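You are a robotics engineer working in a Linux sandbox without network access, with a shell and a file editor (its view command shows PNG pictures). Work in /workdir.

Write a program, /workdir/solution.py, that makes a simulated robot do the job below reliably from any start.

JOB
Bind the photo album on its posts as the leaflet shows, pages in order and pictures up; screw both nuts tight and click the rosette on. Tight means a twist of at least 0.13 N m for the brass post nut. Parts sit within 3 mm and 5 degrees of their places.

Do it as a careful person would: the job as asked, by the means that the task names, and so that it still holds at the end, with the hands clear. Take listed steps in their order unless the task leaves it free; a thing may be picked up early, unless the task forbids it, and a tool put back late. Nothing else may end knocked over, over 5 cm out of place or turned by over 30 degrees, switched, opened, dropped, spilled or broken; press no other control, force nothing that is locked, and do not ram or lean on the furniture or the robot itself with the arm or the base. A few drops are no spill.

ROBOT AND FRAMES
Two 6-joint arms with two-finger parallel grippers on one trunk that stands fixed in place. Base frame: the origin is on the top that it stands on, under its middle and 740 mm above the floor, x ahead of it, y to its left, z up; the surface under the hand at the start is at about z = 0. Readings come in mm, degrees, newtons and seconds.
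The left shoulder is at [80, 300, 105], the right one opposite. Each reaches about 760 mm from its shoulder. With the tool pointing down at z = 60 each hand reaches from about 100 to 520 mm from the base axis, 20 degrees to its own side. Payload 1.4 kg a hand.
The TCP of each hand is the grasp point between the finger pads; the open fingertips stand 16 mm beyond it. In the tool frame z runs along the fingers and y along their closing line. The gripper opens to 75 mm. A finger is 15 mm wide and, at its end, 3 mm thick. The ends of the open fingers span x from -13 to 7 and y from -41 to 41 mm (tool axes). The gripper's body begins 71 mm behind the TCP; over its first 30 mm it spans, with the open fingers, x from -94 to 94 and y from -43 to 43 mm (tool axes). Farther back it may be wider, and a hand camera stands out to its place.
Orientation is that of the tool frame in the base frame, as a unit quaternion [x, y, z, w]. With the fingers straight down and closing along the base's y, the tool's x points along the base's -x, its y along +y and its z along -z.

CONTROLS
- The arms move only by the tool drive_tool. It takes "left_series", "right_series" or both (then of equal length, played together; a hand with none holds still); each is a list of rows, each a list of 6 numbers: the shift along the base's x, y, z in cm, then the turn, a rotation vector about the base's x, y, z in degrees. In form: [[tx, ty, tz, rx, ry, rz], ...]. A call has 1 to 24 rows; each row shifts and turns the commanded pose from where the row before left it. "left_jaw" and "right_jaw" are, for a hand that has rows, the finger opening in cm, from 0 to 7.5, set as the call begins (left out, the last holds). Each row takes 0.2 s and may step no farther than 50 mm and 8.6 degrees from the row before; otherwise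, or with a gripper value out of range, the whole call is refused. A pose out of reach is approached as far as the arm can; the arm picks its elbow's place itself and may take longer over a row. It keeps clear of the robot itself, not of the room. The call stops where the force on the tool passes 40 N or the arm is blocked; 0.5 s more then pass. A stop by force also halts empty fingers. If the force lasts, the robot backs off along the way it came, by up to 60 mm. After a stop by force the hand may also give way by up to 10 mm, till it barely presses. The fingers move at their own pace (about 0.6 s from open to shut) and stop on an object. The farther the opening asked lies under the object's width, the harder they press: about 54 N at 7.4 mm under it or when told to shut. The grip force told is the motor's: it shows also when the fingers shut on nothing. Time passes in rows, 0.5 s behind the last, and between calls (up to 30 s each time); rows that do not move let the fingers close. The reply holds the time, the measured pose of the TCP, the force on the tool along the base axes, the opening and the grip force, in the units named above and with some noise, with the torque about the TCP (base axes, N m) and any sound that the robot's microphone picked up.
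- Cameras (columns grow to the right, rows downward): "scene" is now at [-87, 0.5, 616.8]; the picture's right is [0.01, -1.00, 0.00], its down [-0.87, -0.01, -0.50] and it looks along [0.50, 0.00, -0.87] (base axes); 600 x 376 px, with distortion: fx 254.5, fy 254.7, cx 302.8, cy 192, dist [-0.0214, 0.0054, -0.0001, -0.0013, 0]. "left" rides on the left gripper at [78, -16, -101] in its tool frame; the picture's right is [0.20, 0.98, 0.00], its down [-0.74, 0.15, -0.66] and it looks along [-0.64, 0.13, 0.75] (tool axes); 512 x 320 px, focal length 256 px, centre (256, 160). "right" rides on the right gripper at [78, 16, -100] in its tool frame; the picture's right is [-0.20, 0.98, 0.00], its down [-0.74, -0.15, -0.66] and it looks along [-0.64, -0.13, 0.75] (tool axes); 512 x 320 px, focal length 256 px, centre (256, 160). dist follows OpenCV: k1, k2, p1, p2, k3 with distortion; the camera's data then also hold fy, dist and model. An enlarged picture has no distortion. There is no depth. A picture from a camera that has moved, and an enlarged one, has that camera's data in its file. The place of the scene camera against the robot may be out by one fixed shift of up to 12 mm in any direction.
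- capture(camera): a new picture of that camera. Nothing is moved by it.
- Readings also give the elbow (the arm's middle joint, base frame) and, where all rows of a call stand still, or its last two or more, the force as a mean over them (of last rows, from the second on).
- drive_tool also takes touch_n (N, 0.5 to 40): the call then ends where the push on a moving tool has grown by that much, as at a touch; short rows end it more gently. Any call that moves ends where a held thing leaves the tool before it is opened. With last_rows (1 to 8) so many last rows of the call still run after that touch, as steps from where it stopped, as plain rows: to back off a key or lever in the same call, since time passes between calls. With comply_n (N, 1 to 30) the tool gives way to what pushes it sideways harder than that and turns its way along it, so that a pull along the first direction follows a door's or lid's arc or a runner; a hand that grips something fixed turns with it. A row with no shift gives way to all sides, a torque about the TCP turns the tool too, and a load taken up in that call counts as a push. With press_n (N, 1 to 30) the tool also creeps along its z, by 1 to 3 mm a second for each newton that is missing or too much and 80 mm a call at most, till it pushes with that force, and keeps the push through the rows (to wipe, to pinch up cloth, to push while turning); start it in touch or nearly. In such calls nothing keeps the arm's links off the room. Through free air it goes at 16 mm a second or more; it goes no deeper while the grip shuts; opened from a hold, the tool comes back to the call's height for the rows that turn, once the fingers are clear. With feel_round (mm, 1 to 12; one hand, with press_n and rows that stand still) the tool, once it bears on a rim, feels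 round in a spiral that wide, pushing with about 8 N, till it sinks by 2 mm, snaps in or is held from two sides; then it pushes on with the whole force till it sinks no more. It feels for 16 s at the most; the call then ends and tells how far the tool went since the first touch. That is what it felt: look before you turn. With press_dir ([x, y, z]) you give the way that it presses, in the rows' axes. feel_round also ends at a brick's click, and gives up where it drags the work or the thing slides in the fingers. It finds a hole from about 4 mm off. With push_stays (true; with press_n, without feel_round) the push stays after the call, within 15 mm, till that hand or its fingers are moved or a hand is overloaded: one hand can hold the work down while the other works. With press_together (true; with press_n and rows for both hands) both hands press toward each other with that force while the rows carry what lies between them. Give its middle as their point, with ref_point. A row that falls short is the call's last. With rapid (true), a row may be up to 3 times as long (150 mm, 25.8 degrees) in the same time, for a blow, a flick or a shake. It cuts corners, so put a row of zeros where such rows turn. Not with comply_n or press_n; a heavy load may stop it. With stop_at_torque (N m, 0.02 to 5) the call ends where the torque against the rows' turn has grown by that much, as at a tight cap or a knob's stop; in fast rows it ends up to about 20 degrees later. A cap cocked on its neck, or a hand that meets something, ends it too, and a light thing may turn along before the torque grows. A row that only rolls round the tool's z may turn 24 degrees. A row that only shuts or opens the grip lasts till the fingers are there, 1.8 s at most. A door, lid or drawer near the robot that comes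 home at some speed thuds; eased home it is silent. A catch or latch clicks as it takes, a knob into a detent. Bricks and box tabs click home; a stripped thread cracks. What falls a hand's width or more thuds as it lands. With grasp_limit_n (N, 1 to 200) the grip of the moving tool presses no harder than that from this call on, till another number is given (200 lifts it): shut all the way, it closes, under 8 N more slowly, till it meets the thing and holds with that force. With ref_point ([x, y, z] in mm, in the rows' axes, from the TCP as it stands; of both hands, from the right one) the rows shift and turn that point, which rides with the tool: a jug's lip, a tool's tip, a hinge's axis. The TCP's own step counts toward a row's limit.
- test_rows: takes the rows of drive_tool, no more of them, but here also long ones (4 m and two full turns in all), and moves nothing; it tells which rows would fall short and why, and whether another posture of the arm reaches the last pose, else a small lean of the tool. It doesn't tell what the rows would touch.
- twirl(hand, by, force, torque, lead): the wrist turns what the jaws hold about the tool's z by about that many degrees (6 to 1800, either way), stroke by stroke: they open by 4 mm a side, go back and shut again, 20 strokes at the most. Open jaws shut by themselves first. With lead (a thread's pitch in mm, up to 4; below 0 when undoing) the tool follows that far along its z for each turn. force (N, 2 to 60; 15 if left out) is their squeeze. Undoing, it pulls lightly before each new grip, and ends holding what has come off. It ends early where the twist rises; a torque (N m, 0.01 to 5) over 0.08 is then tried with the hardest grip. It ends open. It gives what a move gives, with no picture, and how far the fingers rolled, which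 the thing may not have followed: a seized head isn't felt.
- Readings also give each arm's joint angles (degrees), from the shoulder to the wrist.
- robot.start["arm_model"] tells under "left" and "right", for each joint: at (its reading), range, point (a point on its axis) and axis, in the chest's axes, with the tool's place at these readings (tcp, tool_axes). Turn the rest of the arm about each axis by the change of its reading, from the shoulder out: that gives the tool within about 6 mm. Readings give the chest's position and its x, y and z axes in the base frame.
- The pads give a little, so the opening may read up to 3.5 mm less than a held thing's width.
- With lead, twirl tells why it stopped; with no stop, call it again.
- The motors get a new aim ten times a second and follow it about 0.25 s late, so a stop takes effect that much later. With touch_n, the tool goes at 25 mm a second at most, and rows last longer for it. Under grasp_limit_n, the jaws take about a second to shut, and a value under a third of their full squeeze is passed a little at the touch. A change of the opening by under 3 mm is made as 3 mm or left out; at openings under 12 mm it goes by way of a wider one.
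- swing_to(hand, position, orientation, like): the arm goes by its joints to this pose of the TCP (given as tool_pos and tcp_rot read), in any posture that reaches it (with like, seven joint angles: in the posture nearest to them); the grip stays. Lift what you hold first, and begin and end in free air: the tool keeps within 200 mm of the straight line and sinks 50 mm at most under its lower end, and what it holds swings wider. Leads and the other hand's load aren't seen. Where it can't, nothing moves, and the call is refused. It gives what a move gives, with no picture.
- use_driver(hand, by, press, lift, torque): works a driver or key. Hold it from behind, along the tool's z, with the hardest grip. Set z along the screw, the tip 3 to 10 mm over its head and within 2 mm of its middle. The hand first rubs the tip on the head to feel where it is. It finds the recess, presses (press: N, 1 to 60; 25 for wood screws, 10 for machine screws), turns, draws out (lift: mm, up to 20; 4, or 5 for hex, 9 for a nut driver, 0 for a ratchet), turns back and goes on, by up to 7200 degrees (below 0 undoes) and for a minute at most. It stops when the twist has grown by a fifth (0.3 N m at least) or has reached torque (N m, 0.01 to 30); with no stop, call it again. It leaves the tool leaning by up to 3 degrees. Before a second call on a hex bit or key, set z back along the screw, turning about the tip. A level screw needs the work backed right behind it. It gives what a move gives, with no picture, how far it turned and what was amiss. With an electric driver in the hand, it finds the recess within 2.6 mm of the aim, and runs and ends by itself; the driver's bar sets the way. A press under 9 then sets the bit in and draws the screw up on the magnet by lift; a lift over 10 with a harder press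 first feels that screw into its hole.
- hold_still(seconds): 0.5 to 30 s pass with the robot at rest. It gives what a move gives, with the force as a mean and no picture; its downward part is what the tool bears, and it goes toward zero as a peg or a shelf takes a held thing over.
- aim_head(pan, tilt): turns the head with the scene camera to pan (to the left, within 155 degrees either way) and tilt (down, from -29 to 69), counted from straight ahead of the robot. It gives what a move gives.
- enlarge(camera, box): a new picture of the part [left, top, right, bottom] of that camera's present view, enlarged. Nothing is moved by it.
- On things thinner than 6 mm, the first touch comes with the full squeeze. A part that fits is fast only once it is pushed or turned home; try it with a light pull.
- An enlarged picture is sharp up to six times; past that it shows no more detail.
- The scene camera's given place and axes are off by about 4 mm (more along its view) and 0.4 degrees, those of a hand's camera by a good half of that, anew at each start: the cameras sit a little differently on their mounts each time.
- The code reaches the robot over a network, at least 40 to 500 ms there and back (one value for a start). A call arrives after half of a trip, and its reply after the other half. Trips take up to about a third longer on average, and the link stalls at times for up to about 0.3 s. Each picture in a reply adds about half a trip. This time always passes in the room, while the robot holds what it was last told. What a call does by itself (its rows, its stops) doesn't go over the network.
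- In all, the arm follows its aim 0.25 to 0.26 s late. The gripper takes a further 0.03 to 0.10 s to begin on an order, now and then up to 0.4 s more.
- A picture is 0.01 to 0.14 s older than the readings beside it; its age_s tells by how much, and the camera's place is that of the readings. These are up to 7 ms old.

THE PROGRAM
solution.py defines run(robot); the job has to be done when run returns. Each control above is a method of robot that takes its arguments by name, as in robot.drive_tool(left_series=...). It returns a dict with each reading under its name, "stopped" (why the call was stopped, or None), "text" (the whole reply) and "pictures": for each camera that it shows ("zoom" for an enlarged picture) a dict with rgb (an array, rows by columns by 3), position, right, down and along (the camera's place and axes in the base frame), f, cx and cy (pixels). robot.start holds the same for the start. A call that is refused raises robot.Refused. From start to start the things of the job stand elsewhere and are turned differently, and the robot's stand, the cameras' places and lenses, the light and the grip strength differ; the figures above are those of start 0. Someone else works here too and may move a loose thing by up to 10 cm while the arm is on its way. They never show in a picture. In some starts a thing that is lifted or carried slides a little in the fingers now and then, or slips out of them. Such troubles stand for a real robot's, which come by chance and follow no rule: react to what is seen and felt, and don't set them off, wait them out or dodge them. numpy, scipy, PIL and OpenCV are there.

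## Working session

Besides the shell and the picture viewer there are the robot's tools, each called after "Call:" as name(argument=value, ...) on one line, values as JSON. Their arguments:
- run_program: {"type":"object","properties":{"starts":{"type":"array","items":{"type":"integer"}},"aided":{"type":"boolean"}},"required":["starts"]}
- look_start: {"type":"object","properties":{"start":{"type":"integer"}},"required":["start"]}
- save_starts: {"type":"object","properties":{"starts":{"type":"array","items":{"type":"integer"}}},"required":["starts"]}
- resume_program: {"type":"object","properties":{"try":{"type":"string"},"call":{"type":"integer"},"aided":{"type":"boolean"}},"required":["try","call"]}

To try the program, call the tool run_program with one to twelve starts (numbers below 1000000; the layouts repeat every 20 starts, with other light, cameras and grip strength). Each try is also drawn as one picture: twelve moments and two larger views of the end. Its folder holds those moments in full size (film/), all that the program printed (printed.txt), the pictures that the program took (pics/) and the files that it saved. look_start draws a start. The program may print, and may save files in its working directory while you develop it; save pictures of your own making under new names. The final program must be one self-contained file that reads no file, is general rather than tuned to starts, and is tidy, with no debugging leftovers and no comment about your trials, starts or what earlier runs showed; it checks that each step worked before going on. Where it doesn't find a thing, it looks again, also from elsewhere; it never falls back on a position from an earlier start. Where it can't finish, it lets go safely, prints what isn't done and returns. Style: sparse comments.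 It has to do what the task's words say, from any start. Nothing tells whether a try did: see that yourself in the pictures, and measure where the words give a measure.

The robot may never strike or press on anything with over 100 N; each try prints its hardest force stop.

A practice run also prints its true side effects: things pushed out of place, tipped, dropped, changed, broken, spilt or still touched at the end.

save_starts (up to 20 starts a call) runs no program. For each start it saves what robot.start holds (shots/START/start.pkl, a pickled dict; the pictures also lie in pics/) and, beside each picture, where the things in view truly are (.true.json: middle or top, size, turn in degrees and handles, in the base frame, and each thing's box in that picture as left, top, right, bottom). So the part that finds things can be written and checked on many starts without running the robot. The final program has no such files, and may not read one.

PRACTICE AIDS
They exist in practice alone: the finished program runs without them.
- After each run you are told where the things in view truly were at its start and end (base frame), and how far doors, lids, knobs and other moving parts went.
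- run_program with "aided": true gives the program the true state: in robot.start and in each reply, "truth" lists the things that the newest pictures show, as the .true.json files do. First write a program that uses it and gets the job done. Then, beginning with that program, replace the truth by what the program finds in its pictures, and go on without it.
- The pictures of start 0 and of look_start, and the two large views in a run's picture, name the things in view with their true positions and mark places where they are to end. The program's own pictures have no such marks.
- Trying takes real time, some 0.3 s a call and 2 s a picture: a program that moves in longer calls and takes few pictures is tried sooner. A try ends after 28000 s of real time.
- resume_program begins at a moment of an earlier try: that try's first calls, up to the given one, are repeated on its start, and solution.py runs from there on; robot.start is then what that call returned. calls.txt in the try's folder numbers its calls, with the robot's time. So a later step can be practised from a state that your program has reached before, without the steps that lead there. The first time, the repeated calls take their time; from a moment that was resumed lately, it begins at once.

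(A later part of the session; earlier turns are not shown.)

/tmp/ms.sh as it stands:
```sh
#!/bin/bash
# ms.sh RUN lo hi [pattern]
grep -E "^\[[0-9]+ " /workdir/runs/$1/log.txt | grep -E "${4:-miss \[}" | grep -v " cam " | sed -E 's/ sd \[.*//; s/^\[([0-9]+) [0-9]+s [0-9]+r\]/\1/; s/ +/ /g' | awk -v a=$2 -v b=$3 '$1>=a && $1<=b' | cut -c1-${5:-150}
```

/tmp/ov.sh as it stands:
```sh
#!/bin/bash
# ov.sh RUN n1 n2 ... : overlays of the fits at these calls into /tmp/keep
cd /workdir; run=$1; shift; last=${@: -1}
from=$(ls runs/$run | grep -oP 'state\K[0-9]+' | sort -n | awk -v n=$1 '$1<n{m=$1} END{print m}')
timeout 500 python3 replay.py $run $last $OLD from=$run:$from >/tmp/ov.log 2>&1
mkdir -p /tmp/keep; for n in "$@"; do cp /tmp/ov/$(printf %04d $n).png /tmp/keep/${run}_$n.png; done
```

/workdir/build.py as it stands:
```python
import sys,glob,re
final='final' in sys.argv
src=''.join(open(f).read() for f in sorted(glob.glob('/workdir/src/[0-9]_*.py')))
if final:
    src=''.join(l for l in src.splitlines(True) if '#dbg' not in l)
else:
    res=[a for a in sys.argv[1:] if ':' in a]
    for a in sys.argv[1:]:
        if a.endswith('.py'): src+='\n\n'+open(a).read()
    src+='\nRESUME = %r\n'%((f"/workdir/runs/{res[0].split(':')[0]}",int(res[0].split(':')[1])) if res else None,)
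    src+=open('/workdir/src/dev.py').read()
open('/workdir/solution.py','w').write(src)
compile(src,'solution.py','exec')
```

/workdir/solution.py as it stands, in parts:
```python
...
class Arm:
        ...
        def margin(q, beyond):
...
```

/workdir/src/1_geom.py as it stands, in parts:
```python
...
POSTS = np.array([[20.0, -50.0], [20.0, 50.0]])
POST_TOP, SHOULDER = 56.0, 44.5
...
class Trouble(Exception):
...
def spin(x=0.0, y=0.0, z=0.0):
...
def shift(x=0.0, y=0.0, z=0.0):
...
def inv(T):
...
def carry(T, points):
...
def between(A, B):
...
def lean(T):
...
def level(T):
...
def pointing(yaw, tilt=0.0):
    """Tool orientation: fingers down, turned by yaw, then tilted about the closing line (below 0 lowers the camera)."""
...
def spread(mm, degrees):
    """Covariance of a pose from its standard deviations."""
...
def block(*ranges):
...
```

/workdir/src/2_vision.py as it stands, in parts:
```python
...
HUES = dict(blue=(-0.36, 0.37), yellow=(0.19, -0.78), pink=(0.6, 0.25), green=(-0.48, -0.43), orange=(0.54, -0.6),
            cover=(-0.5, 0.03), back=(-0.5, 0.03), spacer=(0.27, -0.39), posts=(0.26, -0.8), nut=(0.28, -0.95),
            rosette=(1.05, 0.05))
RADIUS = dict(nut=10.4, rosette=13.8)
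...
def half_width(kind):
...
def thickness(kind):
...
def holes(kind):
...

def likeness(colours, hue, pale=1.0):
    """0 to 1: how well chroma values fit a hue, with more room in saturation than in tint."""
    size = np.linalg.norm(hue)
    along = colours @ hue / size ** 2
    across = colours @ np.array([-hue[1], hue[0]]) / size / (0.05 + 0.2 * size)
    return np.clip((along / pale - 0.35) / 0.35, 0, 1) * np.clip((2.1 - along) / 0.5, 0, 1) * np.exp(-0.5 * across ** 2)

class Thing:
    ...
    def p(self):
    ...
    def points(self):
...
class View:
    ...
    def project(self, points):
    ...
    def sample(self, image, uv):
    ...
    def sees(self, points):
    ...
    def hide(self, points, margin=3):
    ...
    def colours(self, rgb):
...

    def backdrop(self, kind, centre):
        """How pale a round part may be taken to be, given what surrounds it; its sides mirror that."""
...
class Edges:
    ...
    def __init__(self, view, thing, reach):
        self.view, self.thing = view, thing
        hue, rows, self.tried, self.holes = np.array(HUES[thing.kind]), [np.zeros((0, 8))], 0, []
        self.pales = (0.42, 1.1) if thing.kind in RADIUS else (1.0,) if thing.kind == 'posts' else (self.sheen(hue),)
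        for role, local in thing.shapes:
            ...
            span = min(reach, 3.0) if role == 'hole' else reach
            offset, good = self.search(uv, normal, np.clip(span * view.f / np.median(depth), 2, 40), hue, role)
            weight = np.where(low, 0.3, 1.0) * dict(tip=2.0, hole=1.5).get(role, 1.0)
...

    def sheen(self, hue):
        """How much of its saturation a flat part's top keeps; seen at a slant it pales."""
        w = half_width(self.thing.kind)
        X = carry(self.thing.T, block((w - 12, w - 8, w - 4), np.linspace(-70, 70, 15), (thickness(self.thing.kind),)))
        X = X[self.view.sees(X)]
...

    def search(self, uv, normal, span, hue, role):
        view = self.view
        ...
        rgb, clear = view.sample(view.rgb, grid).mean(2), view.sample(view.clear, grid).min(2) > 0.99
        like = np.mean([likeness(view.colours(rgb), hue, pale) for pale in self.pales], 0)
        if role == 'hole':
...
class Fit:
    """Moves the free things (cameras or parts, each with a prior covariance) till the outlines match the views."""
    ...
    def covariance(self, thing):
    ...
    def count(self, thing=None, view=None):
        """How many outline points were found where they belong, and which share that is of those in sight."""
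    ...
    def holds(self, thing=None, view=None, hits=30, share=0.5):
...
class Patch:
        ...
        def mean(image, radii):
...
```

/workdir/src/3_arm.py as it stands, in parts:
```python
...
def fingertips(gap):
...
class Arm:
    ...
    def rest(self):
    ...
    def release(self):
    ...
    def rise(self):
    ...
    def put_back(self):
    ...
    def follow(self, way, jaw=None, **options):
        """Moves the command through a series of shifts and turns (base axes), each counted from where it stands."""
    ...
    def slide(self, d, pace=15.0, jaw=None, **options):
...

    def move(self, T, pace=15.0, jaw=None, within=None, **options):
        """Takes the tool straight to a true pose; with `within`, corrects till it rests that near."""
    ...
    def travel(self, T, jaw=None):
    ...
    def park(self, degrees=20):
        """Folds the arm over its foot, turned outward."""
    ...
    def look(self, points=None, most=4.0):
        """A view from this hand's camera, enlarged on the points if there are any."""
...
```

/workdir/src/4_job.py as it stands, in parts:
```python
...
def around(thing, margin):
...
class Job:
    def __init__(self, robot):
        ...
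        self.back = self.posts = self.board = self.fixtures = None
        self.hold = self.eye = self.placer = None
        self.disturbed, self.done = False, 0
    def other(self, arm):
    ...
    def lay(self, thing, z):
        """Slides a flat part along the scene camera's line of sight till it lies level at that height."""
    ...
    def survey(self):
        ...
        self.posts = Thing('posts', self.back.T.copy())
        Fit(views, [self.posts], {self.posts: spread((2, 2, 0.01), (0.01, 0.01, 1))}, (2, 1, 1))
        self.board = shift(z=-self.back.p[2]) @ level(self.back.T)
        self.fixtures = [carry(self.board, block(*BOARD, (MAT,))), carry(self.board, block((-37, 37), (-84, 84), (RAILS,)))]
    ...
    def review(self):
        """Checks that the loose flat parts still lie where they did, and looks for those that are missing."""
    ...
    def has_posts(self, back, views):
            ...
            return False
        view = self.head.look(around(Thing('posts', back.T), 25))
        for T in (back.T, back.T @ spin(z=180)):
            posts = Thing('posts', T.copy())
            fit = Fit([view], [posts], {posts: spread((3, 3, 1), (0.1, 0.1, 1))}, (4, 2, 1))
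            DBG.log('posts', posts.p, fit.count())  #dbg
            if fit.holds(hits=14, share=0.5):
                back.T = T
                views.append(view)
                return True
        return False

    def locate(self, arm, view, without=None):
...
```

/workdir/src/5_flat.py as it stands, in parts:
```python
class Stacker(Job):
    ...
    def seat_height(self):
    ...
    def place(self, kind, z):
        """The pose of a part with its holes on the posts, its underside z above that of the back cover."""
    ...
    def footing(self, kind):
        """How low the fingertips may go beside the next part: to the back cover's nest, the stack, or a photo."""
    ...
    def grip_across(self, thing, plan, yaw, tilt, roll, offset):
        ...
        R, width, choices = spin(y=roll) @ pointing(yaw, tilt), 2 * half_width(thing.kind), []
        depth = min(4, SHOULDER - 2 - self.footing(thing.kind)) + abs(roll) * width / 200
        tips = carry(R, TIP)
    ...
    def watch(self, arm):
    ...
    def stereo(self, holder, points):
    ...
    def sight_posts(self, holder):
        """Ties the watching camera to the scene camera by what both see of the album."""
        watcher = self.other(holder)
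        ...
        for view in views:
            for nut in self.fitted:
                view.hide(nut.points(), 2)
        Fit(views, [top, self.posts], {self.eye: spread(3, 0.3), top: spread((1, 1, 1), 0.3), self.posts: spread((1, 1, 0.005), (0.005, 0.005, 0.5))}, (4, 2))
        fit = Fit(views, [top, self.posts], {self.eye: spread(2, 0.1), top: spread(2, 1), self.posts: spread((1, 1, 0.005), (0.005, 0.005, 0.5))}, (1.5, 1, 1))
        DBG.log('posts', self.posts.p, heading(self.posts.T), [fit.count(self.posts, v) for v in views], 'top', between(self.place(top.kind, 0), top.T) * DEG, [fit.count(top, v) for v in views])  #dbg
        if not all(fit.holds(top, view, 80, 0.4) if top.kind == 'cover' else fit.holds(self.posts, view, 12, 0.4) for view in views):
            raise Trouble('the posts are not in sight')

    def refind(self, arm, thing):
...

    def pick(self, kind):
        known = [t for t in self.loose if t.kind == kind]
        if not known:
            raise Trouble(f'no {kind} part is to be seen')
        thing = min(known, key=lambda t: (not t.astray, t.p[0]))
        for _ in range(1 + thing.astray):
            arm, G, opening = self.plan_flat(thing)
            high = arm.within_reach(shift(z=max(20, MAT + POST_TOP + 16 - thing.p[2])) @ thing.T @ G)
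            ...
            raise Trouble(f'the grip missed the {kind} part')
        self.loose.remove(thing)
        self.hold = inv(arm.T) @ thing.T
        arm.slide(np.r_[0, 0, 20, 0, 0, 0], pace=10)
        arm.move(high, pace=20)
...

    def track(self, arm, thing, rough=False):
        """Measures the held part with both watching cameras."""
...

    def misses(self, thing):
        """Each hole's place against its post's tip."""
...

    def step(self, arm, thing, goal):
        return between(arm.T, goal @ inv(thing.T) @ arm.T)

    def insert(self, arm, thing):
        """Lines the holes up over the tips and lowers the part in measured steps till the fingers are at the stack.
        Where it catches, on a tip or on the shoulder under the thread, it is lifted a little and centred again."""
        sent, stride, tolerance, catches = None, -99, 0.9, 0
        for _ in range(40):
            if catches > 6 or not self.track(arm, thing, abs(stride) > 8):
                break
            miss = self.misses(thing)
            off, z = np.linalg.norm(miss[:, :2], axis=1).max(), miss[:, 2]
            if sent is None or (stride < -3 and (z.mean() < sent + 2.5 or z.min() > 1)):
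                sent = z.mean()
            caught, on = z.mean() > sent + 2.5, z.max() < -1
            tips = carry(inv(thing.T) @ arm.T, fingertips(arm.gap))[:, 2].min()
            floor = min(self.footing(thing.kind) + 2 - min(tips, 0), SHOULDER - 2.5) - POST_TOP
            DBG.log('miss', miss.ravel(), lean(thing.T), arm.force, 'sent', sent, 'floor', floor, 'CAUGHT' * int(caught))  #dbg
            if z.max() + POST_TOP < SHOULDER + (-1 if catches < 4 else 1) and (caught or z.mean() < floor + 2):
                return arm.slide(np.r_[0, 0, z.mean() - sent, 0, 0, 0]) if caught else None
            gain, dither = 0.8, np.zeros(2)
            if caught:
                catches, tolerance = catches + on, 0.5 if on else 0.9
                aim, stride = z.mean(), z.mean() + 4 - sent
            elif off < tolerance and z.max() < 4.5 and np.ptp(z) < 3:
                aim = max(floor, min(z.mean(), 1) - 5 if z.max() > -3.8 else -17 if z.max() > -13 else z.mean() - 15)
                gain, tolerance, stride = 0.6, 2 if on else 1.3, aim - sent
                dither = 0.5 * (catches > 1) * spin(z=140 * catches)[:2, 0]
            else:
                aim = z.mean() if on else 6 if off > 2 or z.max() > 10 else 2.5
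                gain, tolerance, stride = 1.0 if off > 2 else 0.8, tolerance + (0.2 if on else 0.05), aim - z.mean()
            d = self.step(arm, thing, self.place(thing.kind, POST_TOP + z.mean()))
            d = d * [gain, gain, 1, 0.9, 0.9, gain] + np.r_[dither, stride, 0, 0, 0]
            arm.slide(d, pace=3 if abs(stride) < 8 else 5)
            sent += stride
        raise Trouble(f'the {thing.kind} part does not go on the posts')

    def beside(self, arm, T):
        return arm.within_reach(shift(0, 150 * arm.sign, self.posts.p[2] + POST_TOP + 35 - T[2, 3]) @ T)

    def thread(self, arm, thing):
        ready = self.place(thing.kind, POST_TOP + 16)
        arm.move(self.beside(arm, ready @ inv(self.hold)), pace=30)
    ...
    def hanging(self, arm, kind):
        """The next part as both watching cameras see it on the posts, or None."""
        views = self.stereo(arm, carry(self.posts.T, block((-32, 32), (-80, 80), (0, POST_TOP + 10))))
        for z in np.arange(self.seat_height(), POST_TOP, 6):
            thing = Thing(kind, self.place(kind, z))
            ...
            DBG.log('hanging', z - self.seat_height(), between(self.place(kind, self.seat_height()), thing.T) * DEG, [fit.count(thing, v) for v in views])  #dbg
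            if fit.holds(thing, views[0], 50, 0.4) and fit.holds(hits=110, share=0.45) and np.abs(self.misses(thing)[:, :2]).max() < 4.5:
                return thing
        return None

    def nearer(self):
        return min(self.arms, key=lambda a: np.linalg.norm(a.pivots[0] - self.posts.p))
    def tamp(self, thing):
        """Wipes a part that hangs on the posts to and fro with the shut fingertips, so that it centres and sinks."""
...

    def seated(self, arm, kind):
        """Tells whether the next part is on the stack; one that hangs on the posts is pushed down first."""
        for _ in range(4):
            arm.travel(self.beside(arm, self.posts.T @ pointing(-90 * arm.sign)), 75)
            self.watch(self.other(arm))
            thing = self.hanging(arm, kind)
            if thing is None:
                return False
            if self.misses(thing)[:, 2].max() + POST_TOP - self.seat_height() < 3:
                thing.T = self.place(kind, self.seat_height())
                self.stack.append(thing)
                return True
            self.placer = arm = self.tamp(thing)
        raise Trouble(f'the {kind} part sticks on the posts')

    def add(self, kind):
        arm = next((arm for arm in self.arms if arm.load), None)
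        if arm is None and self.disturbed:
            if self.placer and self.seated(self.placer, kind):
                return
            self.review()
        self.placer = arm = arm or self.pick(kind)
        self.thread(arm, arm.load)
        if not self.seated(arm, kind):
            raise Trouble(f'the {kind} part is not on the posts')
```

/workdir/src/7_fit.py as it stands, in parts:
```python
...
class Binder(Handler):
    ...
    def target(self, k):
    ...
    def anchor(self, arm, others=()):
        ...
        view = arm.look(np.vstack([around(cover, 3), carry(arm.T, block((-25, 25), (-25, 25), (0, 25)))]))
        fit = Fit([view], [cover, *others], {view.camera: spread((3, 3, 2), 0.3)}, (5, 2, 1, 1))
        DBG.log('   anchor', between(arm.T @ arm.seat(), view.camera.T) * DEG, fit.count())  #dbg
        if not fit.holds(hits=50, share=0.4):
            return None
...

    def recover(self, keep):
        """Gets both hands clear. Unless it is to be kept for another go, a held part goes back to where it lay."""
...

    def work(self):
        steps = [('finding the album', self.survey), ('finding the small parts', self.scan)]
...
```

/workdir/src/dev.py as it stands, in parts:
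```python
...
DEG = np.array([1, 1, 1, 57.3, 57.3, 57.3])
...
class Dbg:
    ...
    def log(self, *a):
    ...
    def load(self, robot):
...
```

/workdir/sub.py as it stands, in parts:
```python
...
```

View /tmp/m.png

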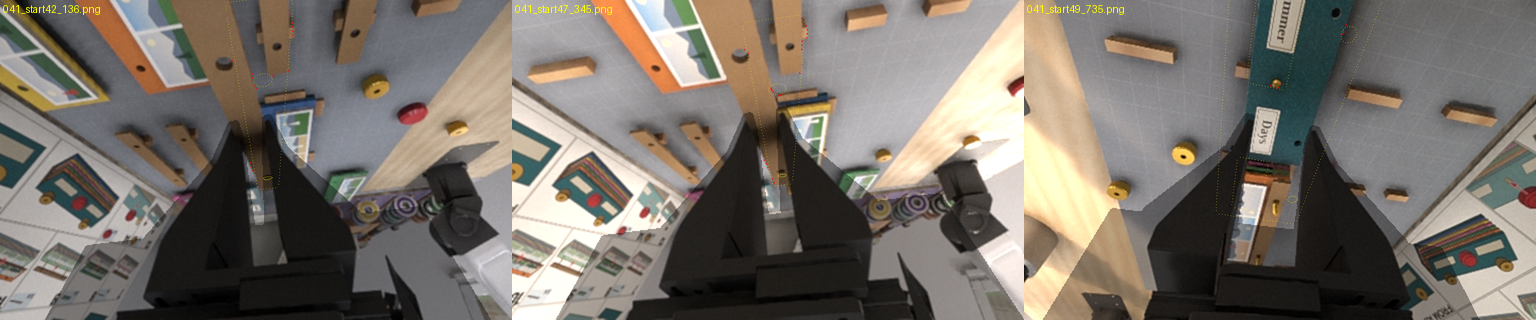

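```bash
cd /workdir && cat > /tmp/ed1.py <<'E'
from sub import sub
import re
# colours by kind, spacer told from orange
sub('2_vision.py', '''def likeness(colours, hue, pale=1.0):
    """0 to 1: how well chroma values fit a hue, with more room in saturation than in tint."""
    size = np.linalg.norm(hue)
''', '''def likeness(colours, kind, pale=1.0):
    """0 to 1: how well chroma values fit a kind's hue, with more room in saturation than in tint."""
    hue, richest = np.array(HUES[kind]), 1.75 if kind == 'spacer' else 2.1
    size = np.linalg.norm(hue)
''')
sub('2_vision.py', "np.clip((2.1 - along) / 0.5, 0, 1)", "np.clip((richest - along) / 0.5, 0, 1)")
s=open('src/2_vision.py').read()
s=s.replace("likeness(view.colours(rgb), hue, pale)","likeness(view.colours(rgb), self.thing.kind, pale)")
s=s.replace("def search(self, uv, normal, span, hue, role)","def search(self, uv, normal, span, role)").replace("2, 40), hue, role)","2, 40), role)")
s=s.replace("hue, rows, self.tried, self.holes = np.array(HUES[thing.kind]), [np.zeros((0, 8))], 0, []","rows, self.tried, self.holes = [np.zeros((0, 8))], 0, []")
s=s.replace("(self.sheen(hue),)","(self.sheen(),)").replace("def sheen(self, hue):","def sheen(self):").replace("        w = half_width(self.thing.kind)\n        X = carry(self.thing.T, block((w - 12","        w, hue = half_width(self.thing.kind), np.array(HUES[self.thing.kind])\n        X = carry(self.thing.T, block((w - 12")
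s=re.sub(r"(likeness\(.*?), np\.array\(HUES\[([a-z.]+)\]\)",r"\1, \2",s)
open('src/2_vision.py','w').write(s)

sub('4_job.py', '''        view = self.head.look(around(Thing('posts', back.T), 25))
        for T in (back.T, back.T @ spin(z=180)):
            posts = Thing('posts', T.copy())
            fit = Fit([view], [posts], {posts: spread((3, 3, 1), (0.1, 0.1, 1))}, (4, 2, 1))
            DBG.log('posts', posts.p, fit.count())  #dbg
            if fit.holds(hits=14, share=0.5):
                back.T = T
                views.append(view)
                return True
        return False
''', '''        view = self.head.look(around(Thing('posts', back.T), 25))
        brass = likeness(view.colours(view.rgb), 'posts').astype(np.float32)
        near = block(np.arange(-3, 4), np.arange(-3, 4), POST_TOP - np.arange(2, 9)).reshape(49, 7, 3)
        for T in (back.T, back.T @ spin(z=180)):
            DBG.log('brass', [view.sample(brass, view.project(carry(T, near + (x, y, 0)))[0]).mean(1).max() for x, y in POSTS])  #dbg
            if all(view.sample(brass, view.project(carry(T, near + (x, y, 0)))[0]).mean(1).max() > 0.5 for x, y in POSTS):
                back.T = T
                return True
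        return False
''')
sub('4_job.py', '''        Fit(views, [self.posts], {self.posts: spread((2, 2, 0.01), (0.01, 0.01, 1))}, (2, 1, 1))
''', '')
sub('4_job.py', "self.hold = self.eye = self.placer = None", "self.hold = self.eye = self.placer = self.berth = None")

sub('5_flat.py', "SHOULDER - 2 - self.footing", "SHOULDER - 3 - self.footing")
sub('5_flat.py', '''            for nut in self.fitted:
                view.hide(nut.points(), 2)
''', '''            for nut in (t for t in self.fitted + self.rounds if t.kind == 'nut' and t.p[0] > self.posts.p[0]):
                view.hide(nut.points(), 2)
''')
sub('5_flat.py', '''        if not all(fit.holds(top, view, 80, 0.4) if top.kind == 'cover' else fit.holds(self.posts, view, 12, 0.4) for view in views):
            raise Trouble('the posts are not in sight')
''', '''        if not all(fit.holds(self.posts, view, 12, 0.4) for view in views):
            if not all(fit.holds(top, view, 60, 0.35) for view in views):
                raise Trouble('the album is not in sight')
            self.posts.T = shift(z=self.posts.p[2] - top.p[2]) @ level(top.T) @ inv(self.place(top.kind, 0)) @ self.posts.T
''')
sub('5_flat.py', '''        """Ties the watching camera to the scene camera by what both see of the album."""''',
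'''        """Ties the watching camera to the scene camera by the album. Hidden tips are told from the top part's holes."""''')
sub('5_flat.py', '''    def pick(self, kind):
        known = [t for t in self.loose if t.kind == kind]
        if not known:
            raise Trouble(f'no {kind} part is to be seen')
        thing = min(known, key=lambda t: (not t.astray, t.p[0]))
        for _ in range(1 + thing.astray):
''', '''    def pick(self, thing):
        kind = thing.kind
        for _ in range(1 + thing.astray):
''')
sub('5_flat.py', '''        self.loose.remove(thing)
        self.hold = inv(arm.T) @ thing.T
''', '''        if thing in self.loose:
            self.loose.remove(thing)
            self.berth = thing.T
        self.hold = inv(arm.T) @ thing.T
        arm.source = self.berth @ inv(self.hold)
''')
s=open('src/5_flat.py').read()
i=s.index('    def track(self'); j=s.index('    def misses')
s=s[:i]+'''    def track(self, arm, thing, rough):
        """Measures the held part with both watching cameras, and corrects the hand's pose by it."""
        for _ in range(3):
            thing.T = arm.T @ self.hold
            views = self.stereo(arm, around(thing, 8))
            fit = Fit(views, [thing], {thing: spread(3, 2)}, (5, 2.5, 1.2, 1) if rough else (2.5, 1.2, 1))
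            DBG.log('   track', between(arm.T @ self.hold, thing.T) * DEG, [fit.count(thing, v) for v in views], 'sd', np.sqrt(np.diag(fit.covariance(thing))) * DEG)  #dbg
            if all(fit.holds(thing, view, *((15, 0.12) if rough else (30, 0.4))) for view in views) and fit.holds(hits=70, share=0.33):
                arm.fix = thing.T @ inv(arm.T @ self.hold) @ arm.fix
                return
            arm.rest()
            rough = True
        raise Trouble(f'the {thing.kind} part is not seen in the fingers')

'''+s[j:]
i=s.index('    def step(self'); j=s.index('    def beside')
s=s[:i]+'''    def insert(self, arm, thing):
        """Lines the holes up over the tips and lowers the part in measured steps till the fingers are at the stack.
        It sways past the shoulders under the threads. Where it catches it is lifted a little and centred again."""
        aim, stride, tolerance, catches = None, 99, 0.9, 0
        for _ in range(60):
            self.track(arm, thing, abs(stride) > 8)
            miss = self.misses(thing)
            off, z = np.linalg.norm(miss[:, :2], axis=1).max(), miss[:, 2] + POST_TOP
            tips = carry(self.hold[:3, :3].T @ np.eye(3, 4)[:, :3] if 0 else inv(self.hold), fingertips(arm.gap))[:, 2].min()
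            floor = min(self.footing(thing.kind) + 2 - min(tips, 0), SHOULDER - 4.5)
            lag = 0 if aim is None or z.min() > POST_TOP + 0.5 else z.mean() - aim
            caught, on, past = lag > 2.2, z.max() < POST_TOP - 1.5, z.max() < SHOULDER - (1.8 if catches < 6 else -1)
            DBG.log('miss', miss.ravel(), lean(thing.T), arm.force, 'sent', (aim or 0) - POST_TOP, 'floor', floor - POST_TOP, 'CAUGHT' * int(caught))  #dbg
            if past and (caught or z.mean() < floor + 2):
                return arm.slide(np.r_[0, 0, lag * caught, 0, 0, 0])
            aim, gain, sway = None, 0.8, 0
            if caught:
                catches, stride = catches + 1, lag + 3.5
            elif off < (2 if on else tolerance) and z.max() < POST_TOP + 4.5 and np.ptp(z) < 3:
                if past:
                    aim = max(floor, z.mean() - 15)
                elif z.max() < POST_TOP - 3.8:
                    aim, sway = SHOULDER - 4.5, 2.0
                else:
                    aim, sway = min(z.mean(), POST_TOP + 1) - 6, 1.5 * (catches > 0)
                gain, stride = 0.6, aim - z.mean()
            else:
                height = z.mean() if on else POST_TOP + (6 if off > 2 or z.max() > POST_TOP + 10 else 2.5)
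                gain, tolerance, stride = 1.0 if off > 2 else 0.8, min(tolerance + 0.1, 1.5), height - z.mean()
            d = between(arm.T, self.place(thing.kind, z.mean()) @ inv(self.hold)) * [gain, gain, 1, 0.9, 0.9, gain] + np.r_[0, 0, stride, 0, 0, 0]
            if sway:
                arm.sway(d, sway, catches)
            else:
                arm.slide(d, pace=3 if abs(stride) < 8 else 5)
            if catches > 9:
                break
        raise Trouble(f'the {thing.kind} part does not go on the posts')

'''.replace("carry(self.hold[:3, :3].T @ np.eye(3, 4)[:, :3] if 0 else inv(self.hold), fingertips","carry(inv(self.hold), fingertips")+s[j:]
i=s.index('    def seated(self')
s=s[:i]+'''    def seated(self, arm, kind):
        """Tells whether the next part is on the stack. One that hangs on the posts is pushed down or threaded anew."""
        for attempt in range(5):
            arm.travel(self.beside(arm, self.posts.T @ pointing(-90 * arm.sign)), 75)
            self.watch(self.other(arm))
            thing = self.hanging(arm, kind)
            if thing is None:
                return False
            height = self.misses(thing)[:, 2].max() + POST_TOP
            if height - self.seat_height() < 2.8:
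                thing.T = self.place(kind, self.seat_height())
                self.stack.append(thing)
                return True
            if attempt % 2 and height > SHOULDER - 2 and lean(thing.T) < 8:
                self.placer = arm = self.pick(thing)
                self.thread(arm, thing)
            else:
                self.placer = arm = self.tamp(thing)
        raise Trouble(f'the {kind} part sticks on the posts')

    def next_part(self, kind):
        known = [t for t in self.loose if t.kind == kind]
        if not known:
            raise Trouble(f'no {kind} part is to be seen')
        return min(known, key=lambda t: (not t.astray, t.p[0]))

    def add(self, kind):
        arm = next((arm for arm in self.arms if arm.load), None)
        if arm is None and self.disturbed:
            if self.placer and self.seated(self.placer, kind):
                return
            self.review()
        self.placer = arm = arm or self.pick(self.next_part(kind))
        self.thread(arm, arm.load)
        if not self.seated(arm, kind):
            raise Trouble(f'the {kind} part is not on the posts')
'''
open('src/5_flat.py','w').write(s)
sub('5_flat.py', '''            if fit.holds(thing, views[0], 50, 0.4) and fit.holds(hits=110, share=0.45) and np.abs(self.misses(thing)[:, :2]).max() < 4.5:
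                return thing
''', '''            miss = self.misses(thing)
            possible = np.abs(miss[:, :2]).max() < 4.5 and miss[:, 2].min() + POST_TOP > self.seat_height() - 1.8
            if possible and fit.holds(thing, views[0], 50, 0.4) and fit.holds(hits=110, share=0.45):
                return thing
''')
sub('3_arm.py', '''    def move(self, T,''', '''    def sway(self, d, width, phase):
        """Like `slide`, but the last millimetres down are slow and the hand swings through its line to all sides."""
        t = np.arange(1, 23) / 22
        quick, angle = np.minimum(1, 5 * t), 1.5 * np.pi * t + phase
        swing = width * np.sin(11 * np.pi * t)
        return self.follow(np.outer(quick, d) + np.c_[swing * np.cos(angle), swing * np.sin(angle), 6.5 * (quick - t), np.zeros((22, 3))])

    def move(self, T,''')

sub('7_fit.py', '''        fit = Fit([view], [cover, *others], {view.camera''', '''        for nut in self.fitted:
            view.hide(nut.points(), 2)
        fit = Fit([view], [cover, *others], {view.camera''')
sub('7_fit.py', "if not fit.holds(hits=50, share=0.4):", "if not fit.holds(hits=45, share=0.27):")
s=open('src/7_fit.py').read()
i=s.index('    def recover(self'); j=s.index('    def work(self')
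s=s[:i]+'''    def engaged(self, arm):
        """Whether the round part in a hand is on its post or stud, so that a pull would lift the album."""
        if not arm.load or arm.load.kind not in RADIUS:
            return False
        miss = (arm.T @ self.hold)[:3, 3] - self.target(len(self.fitted))
        return np.linalg.norm(miss[:2]) < 3 and miss[2] < -2.5

    def lift_clear(self, arm):
        arm.rest()
        if self.engaged(arm) or (not arm.load and arm.gap < 60):
            arm.release()
        arm.rise()

    def fold_away(self, arm):
        if arm.load:
            arm.put_back()
            self.placer = None
        arm.park()

    def recover(self, keep):
        """Gets both hands clear. Unless it is to be kept for another go, a held part goes back to where it lay."""
        arms = sorted(self.arms, key=lambda a: (bool(a.load), -np.linalg.norm(a.T[:3, 3] - (self.posts.p if self.posts else 0))))
        for action, arm in product((self.lift_clear, self.fold_away), arms):
            try:
                if action == self.lift_clear or not (keep and arm.load):
                    action(arm)
            except (Trouble, self.robot.Refused) as trouble:
                print(f'While clearing the {arm.side} hand: {trouble}.')

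'''+s[j:]
open('src/7_fit.py','w').write(s)
E
python3 /tmp/ed1.py 2>&1 || PYTHONPATH=/workdir python3 /tmp/ed1.py; grep -n "likeness(" src/*.py | cut -c1-170; sed -n '/def move/,/return reply/p' src/3_arm.py
```

```text
src/2_vision.py:50:def likeness(colours, kind, pale=1.0):
src/2_vision.py:191:        like = np.mean([likeness(view.colours(rgb), self.thing.kind, pale) for pale in self.pales], 0)
src/2_vision.py:285:    like = (likeness(view.colours(rgb), kind) * clear).astype(np.float32)
src/2_vision.py:309:    like = likeness(view.colours(cv2.GaussianBlur(rgb, (0, 0), 1)), kind, 1.1 if kind == 'nut' else 0.85) * clear
src/2_vision.py:342:        self.like = ((likeness(view.colours(self.rgb), kind, view.backdrop(kind, centre)) - 0.5) * self.clear).astype(np.float32)
src/2_vision.py:416:            like = (likeness(colours, thing.kind) * view.clear).astype(np.float32)
src/4_job.py:136:        brass = likeness(view.colours(view.rgb), 'posts').astype(np.float32)
    def move(self, T, pace=15.0, jaw=None, within=None, **options):
        """Takes the tool straight to a true pose; with `within`, corrects till it rests that near."""
        for _ in range(1 if within is None else 4):
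            goal = inv(self.fix) @ T
            q = self.solve(goal, self.q)
            if q is None:
                raise Trouble('a pose is out of reach')
            d = between(self.reading, inv(self.warp(q)) @ goal)
            n = int(max(1, np.ceil(np.linalg.norm(d[:3]) / pace), np.ceil(np.degrees(np.linalg.norm(d[3:])) / 6)))
            reply = self.reach([nudge(self.reading, d * min(1, (i + 1) / n)) for i in range(n + 1)], jaw, **options)
            mm, degrees = apart(self.T, T)
            if reply['stopped'] or within is None or (mm < within and degrees < within) or self.force[2] > 12:
                break
        return reply
```

```bash
cd /workdir && python3 - <<'E'
from sub import sub
sub('5_flat.py', " if t.kind == 'nut' and t.p[0] > self.posts.p[0]):", " if t.kind == 'nut'):")
sub('5_flat.py', "z.mean() < floor + 2):", "z.mean() <= floor + 2.2):")
E
python3 build.py; for r in runs/033_start* runs/041_start*; do r=$(basename $r); echo -n "$r "; timeout 100 python3 replay.py $r 12 2>&1 | grep -E "brass" | sed -E 's/.*brass//' | tr -d '\n' | sed -E 's/np.float32//g; s/(0\.[0-9]{2})[0-9]*/\1/g'; echo; done; grep -h "hanging 0.0" runs/041*/log.txt | python3 -c "
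import sys,re,numpy as np
v=np.array([np.array(re.search(r'hanging 0.0 \[([^\]]*)\]',l).group(1).split(),float) for l in sys.stdin if re.search(r'\[\(\d{3}, 0\.[6-9]',l)])
print(len(v));print(np.percentile(v,[0,2,50,98,100],axis=0).round(2))"
```

```text
033_start20  [0.99, 1.0]
033_start23  [0.99, 1.0]
033_start24  [0.99, 1.0]
033_start26  [1.0, 1.0]
033_start28  [1.0, 0.99]
033_start30  [1.0, 1.0]
033_start31  [0.99, 0.99]
033_start33  [1.0, 1.0]
033_start34  [0.99, 0.98]
033_start37  [1.0, 1.0]
033_start38  [1.0, 1.0]
033_start39  [1.0, 1.0]
041_start40  [0.98, 0.99]
041_start41  [1.0, 1.0]
041_start42  [1.0, 1.0]
041_start45  [0.99, 1.0]
041_start46  [1.0, 1.0]
041_start47  [0.98, 0.99]
041_start49  [0.99, 0.99]
041_start50  [1.0, 0.99]
041_start52  [1.0, 1.0]
041_start54  [1.0, 1.0]
041_start57  [1.0, 1.0]
041_start58  [0.99, 1.0]
106
[[-1.730e+00 -1.170e+00 -1.510e+00 -3.100e-01 -1.380e+00 -7.700e-01]
 [-1.320e+00 -1.000e+00 -8.500e-01 -1.800e-01 -1.230e+00 -5.000e-01]
 [ 1.100e-01  2.000e-01  2.900e-01  0.000e+00 -1.000e-01 -1.000e-02]
 [ 1.260e+00  1.070e+00  1.200e+00  2.700e-01  2.100e+00  4.000e-01]
 [ 1.740e+00  1.190e+00  1.300e+00  3.500e-01  1.509e+01  7.500e-01]]
```

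```bash
cd /workdir && sed -i 's/self.seat_height() - 1.8$/self.seat_height() - 2.3/' src/5_flat.py && python3 build.py && grep -H "hanging 0.0" runs/041*/log.txt | awk '{l=$0; gsub(/[\[\]]/," ",l); split(l,a," "); if (a[11]>3||a[11]<-3) print $0}' | grep -E "\[\([0-9]{2,3}, 0\.[4-9]" | cut -c1-170; ls runs/041_start40/state6*; grep -o "SAVED [0-9]*" runs/041_start45/log.txt | tr '\n' ' '; timeout 300 python3 replay.py 041_start40 689 from=041_start40:680 2>&1 | grep -E "hanging|diverg|rror" | cut -c1-150
```

```text
runs/041_start40/log.txt:[289 392s 436r] hanging 0.0 [-1.73  0.07 -0.28  0.25 15.09  0.17] [(145, 0.71), (49, 0.3)]
runs/041_start40/log.txt:[689 921s 1349r] hanging 0.0 [ 0.54 -0.07 -2.32 -0.33  8.8  -0.24] [(97, 0.46), (89, 0.61)]
runs/041_start57/log.txt:[415 376s 469r] hanging 0.0 [ 0.56 -0.05 -2.13  0.25 15.31  0.1 ] [(80, 0.41), (35, 0.21)]
runs/041_start57/log.txt:[765 687s 927r] hanging 0.0 [-0.26  0.36  0.08  0.12  3.28  0.08] [(175, 0.88), (131, 0.89)]
runs/041_start40/state635.pkl
runs/041_start40/state683.pkl
runs/041_start40/state689.pkl
SAVED 0 SAVED 20 SAVED 24 SAVED 38 SAVED 51 SAVED 90 SAVED 149 SAVED 249 SAVED 287 SAVED 328 SAVED 370 SAVED 414 SAVED 465 SAVED 505 SAVED 603 SAVED 636 SAVED 700 SAVED 715 SAVED 830 SAVED 845 SAVED 972 SAVED 995 [38 61s 7r] errors left [ 0.56  0.09 -0.42 -2.56  0.79 -0.23] [-16.65  -5.8   -0.69] [-1.46  1.89  0.65] [ 2.92 -1.08 -2.25] cast [-0.03  0.01]
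[51 89s 9r] errors right [-0.02  0.02 -0.13 -0.63  1.02  2.22] [-9.44 -8.11 -0.06] [-4.18  1.66 -1.17] [ 4.53  1.08 -0.63] cast [ 0.02 -0.03]
```

```bash
cd /workdir && OLD=old /tmp/ov.sh 041_start40 288 289; /tmp/ms.sh 041_start40 270 300 "miss \[|hanging|posts \[" 170; timeout 300 python3 replay.py 041_start40 689 from=041_start40:683 2>&1 | grep -E "hanging|diverg|rror" | cut -c1-150;  python3 mont.py /tmp/m.png 2 0.6 /tmp/keep/041_start40_28[89].png
```

```text
271 miss [-0.57 -3.15 4.12 -0.25 -3.16 2.98] 1.04 [4.1 3. 1.2] sent 3.55 floor -30.25 
274 miss [-0.65 0.94 5.41 -0.92 0.94 5.46] 0.23 [ 0.8 -0.6 -2.1] sent 6.0 floor -29.98 
277 miss [-0.48 0.72 2.41 -0.27 0.72 2.29] 0.28 [3.6 3.7 1.6] sent 3.06 floor -29.85 
280 miss [-0.6 0.11 -4.33 -0.35 0.11 -4.43] 0.64 [3.8 3.6 0.4] sent -4.38 floor -30.33 
283 miss [ -0.54 -0.13 -12.93 -0.33 -0.13 -13.04] 0.35 [0.9 1.1 1.5] sent -17.0 floor -29.48 CAUGHT
289 hanging 0.0 [-1.73 0.07 -0.28 0.25 15.09 0.17] [(145, 0.71), (49, 0.3)]
[689 921s 0r] hanging 0.0 [ 0.11 -0.32 -1.42  0.04 11.85  0.03] [(89, 0.43), (87, 0.6)]
```

View /tmp/m.png

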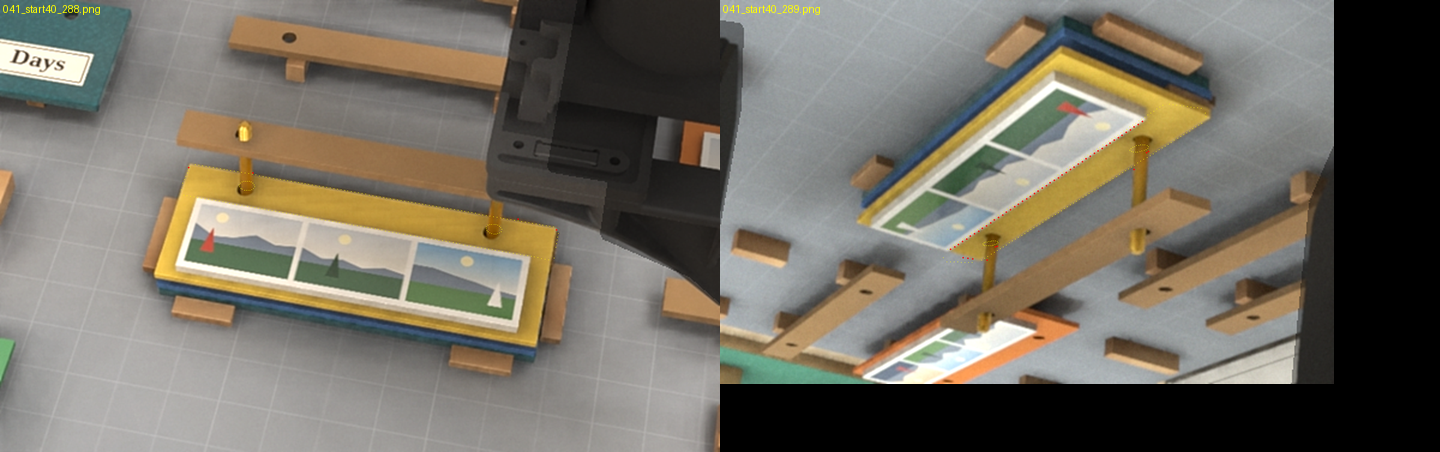

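```bash
cd /workdir && sed -n '/def sheen/,/^    def search/p' src/2_vision.py | head -10 && cat > /tmp/ed2.py <<'E'
from sub import sub
s=open('src/2_vision.py').read()
i=s.index('    def sheen(self)'); j=s.index('    def search(self')
s=s[:i]+s[j:]
s=s.replace("(self.sheen(),)","(view.sheen(thing),)")
s=s.replace('''    def backdrop(self''','''    def margin(self, thing):
        """The colours along a flat part's top by its holes, as far as they are in sight."""
        w = half_width(thing.kind)
        X = carry(thing.T, block((w - 12, w - 8, w - 4), np.linspace(-70, 70, 15), (thickness(thing.kind),)))
        return self.colours(self.sample(self.rgb, self.project(X)[0]))[self.sees(X)]

    def sheen(self, thing):
        """How much of its saturation a flat part's top keeps; seen at a slant it pales."""
        colours, hue = self.margin(thing), np.array(HUES[thing.kind])
        return 1.0 if len(colours) < 6 else float(np.clip(np.percentile(colours @ hue, 35) / (hue @ hue), 0.3, 1))

    def shows(self, thing):
        """Whether a flat part's own colour is seen where it is thought to be."""
        like = likeness(self.margin(thing), thing.kind, self.sheen(thing))
        DBG.log('   shows', thing.kind, len(like), like.sum() / max(1, len(like)))  #dbg
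        return like.sum() > 0.45 * max(len(like), 6)

    def backdrop(self''')
open('src/2_vision.py','w').write(s)
s=open('src/5_flat.py').read()
i=s.index('        for z in np.arange(self.seat_height(), POST_TOP, 6):'); j=s.index('    def nearer')
s=s[:i]+'''        best, most = None, 0
        for z in np.arange(self.seat_height(), POST_TOP, 6):
            thing = Thing(kind, self.place(kind, z))
            fit = Fit(views, [thing], {thing: spread((1, 1, 3), (2, 1 if kind == 'spacer' else 4, 0.5))}, (4, 2, 1))
            DBG.log('hanging', z - self.seat_height(), between(self.place(kind, self.seat_height()), thing.T) * DEG, [fit.count(thing, v) for v in views])  #dbg
            fits = fit.holds(thing, views[0], 50, 0.4) and fit.holds(hits=max(110, most), share=0.45)
            if fits and np.abs(self.misses(thing)[:, :2]).max() < 4.5 and views[0].shows(thing):
                best, most = thing, fit.count()[0]
        return best

'''+s[j:]
open('src/5_flat.py','w').write(s)
E
PYTHONPATH=. python3 /tmp/ed2.py && python3 build.py && timeout 300 python3 replay.py 041_start40 689 from=041_start40:683 2>&1 | grep -E "hanging|shows|diverg|rror" | cut -c1-150
cat > /tmp/hang.py <<'E'
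# re-evaluate hanging() on every recorded check of a run with the current code
import sys,pickle,re,glob,numpy as np
run=sys.argv[1]; d=f'/workdir/runs/{run}'
G={'__name__':'sol'};exec(compile(open('/workdir/solution.py').read(),'s','exec'),G)
print(open('/workdir/src/dev.py').read()[:0],end='')
E
sed -n 1,132p src/dev.py | grep -n "def \|class " | tr '\n' ';'
```

```text
    def sheen(self):
        """How much of its saturation a flat part's top keeps; seen at a slant it pales."""
        w, hue = half_width(self.thing.kind), np.array(HUES[self.thing.kind])
        X = carry(self.thing.T, block((w - 12, w - 8, w - 4), np.linspace(-70, 70, 15), (thickness(self.thing.kind),)))
        X = X[self.view.sees(X)]
        if len(X) < 6:
            return 1.0
        colours = self.view.colours(self.view.sample(self.view.rgb, self.view.project(X)[0]))
        return float(np.clip(np.percentile(colours @ hue, 35) / (hue @ hue), 0.3, 1))

[689 921s 0r] hanging 0.0 [ 1.1   0.02 -3.63 -0.72 -0.09 -0.49] [(94, 0.45), (57, 0.39)]
[689 921s 0r] hanging 6.0 [-0.85 -0.35 -1.11 -0.27  0.19 -0.19] [(96, 0.46), (46, 0.31)]
[689 921s 1r] hanging 12.0 [ 0.45  0.13 13.05  0.29 -0.12  0.14] [(25, 0.12), (25, 0.17)]
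[689 921s 1r] hanging 18.0 [ 2.36 -0.75 18.74 -0.29  0.23 -0.11] [(85, 0.4), (33, 0.23)]
10:class _P(pickle.Pickler):;11:    def persistent_id(self, o):;16:def patch(job):;23:class Dbg:;29:    def log(self, *a):;30:        def r(x):;35:    def save(self, job):;40:    def load(self, robot):;48:    def truth(self, robot, word):;52:    def reply(self, arm, r):;57:    def fit(self, fit, views, things):;80:def _i(self, *a):;85:class Recorder:;86:    def __init__(self, robot, old=None, upto=0):;92:    def __getattr__(self, name):;93:        def call(**kw):;117:def run(robot):;
```

```bash
cd /workdir && wc -l src/*.py && python3 build.py && ls runs | tail -15
```

```text
   102 src/1_geom.py
   473 src/2_vision.py
   366 src/3_arm.py
   181 src/4_job.py
   289 src/5_flat.py
   221 src/6_round.py
   251 src/7_fit.py
     6 src/9_run.py
   132 src/dev.py
  2021 total
038_start34
039_start34
040_start20
041_start40
041_start41
041_start42
041_start45
041_start46
041_start47
041_start49
041_start50
041_start52
041_start54
041_start57
041_start58
```

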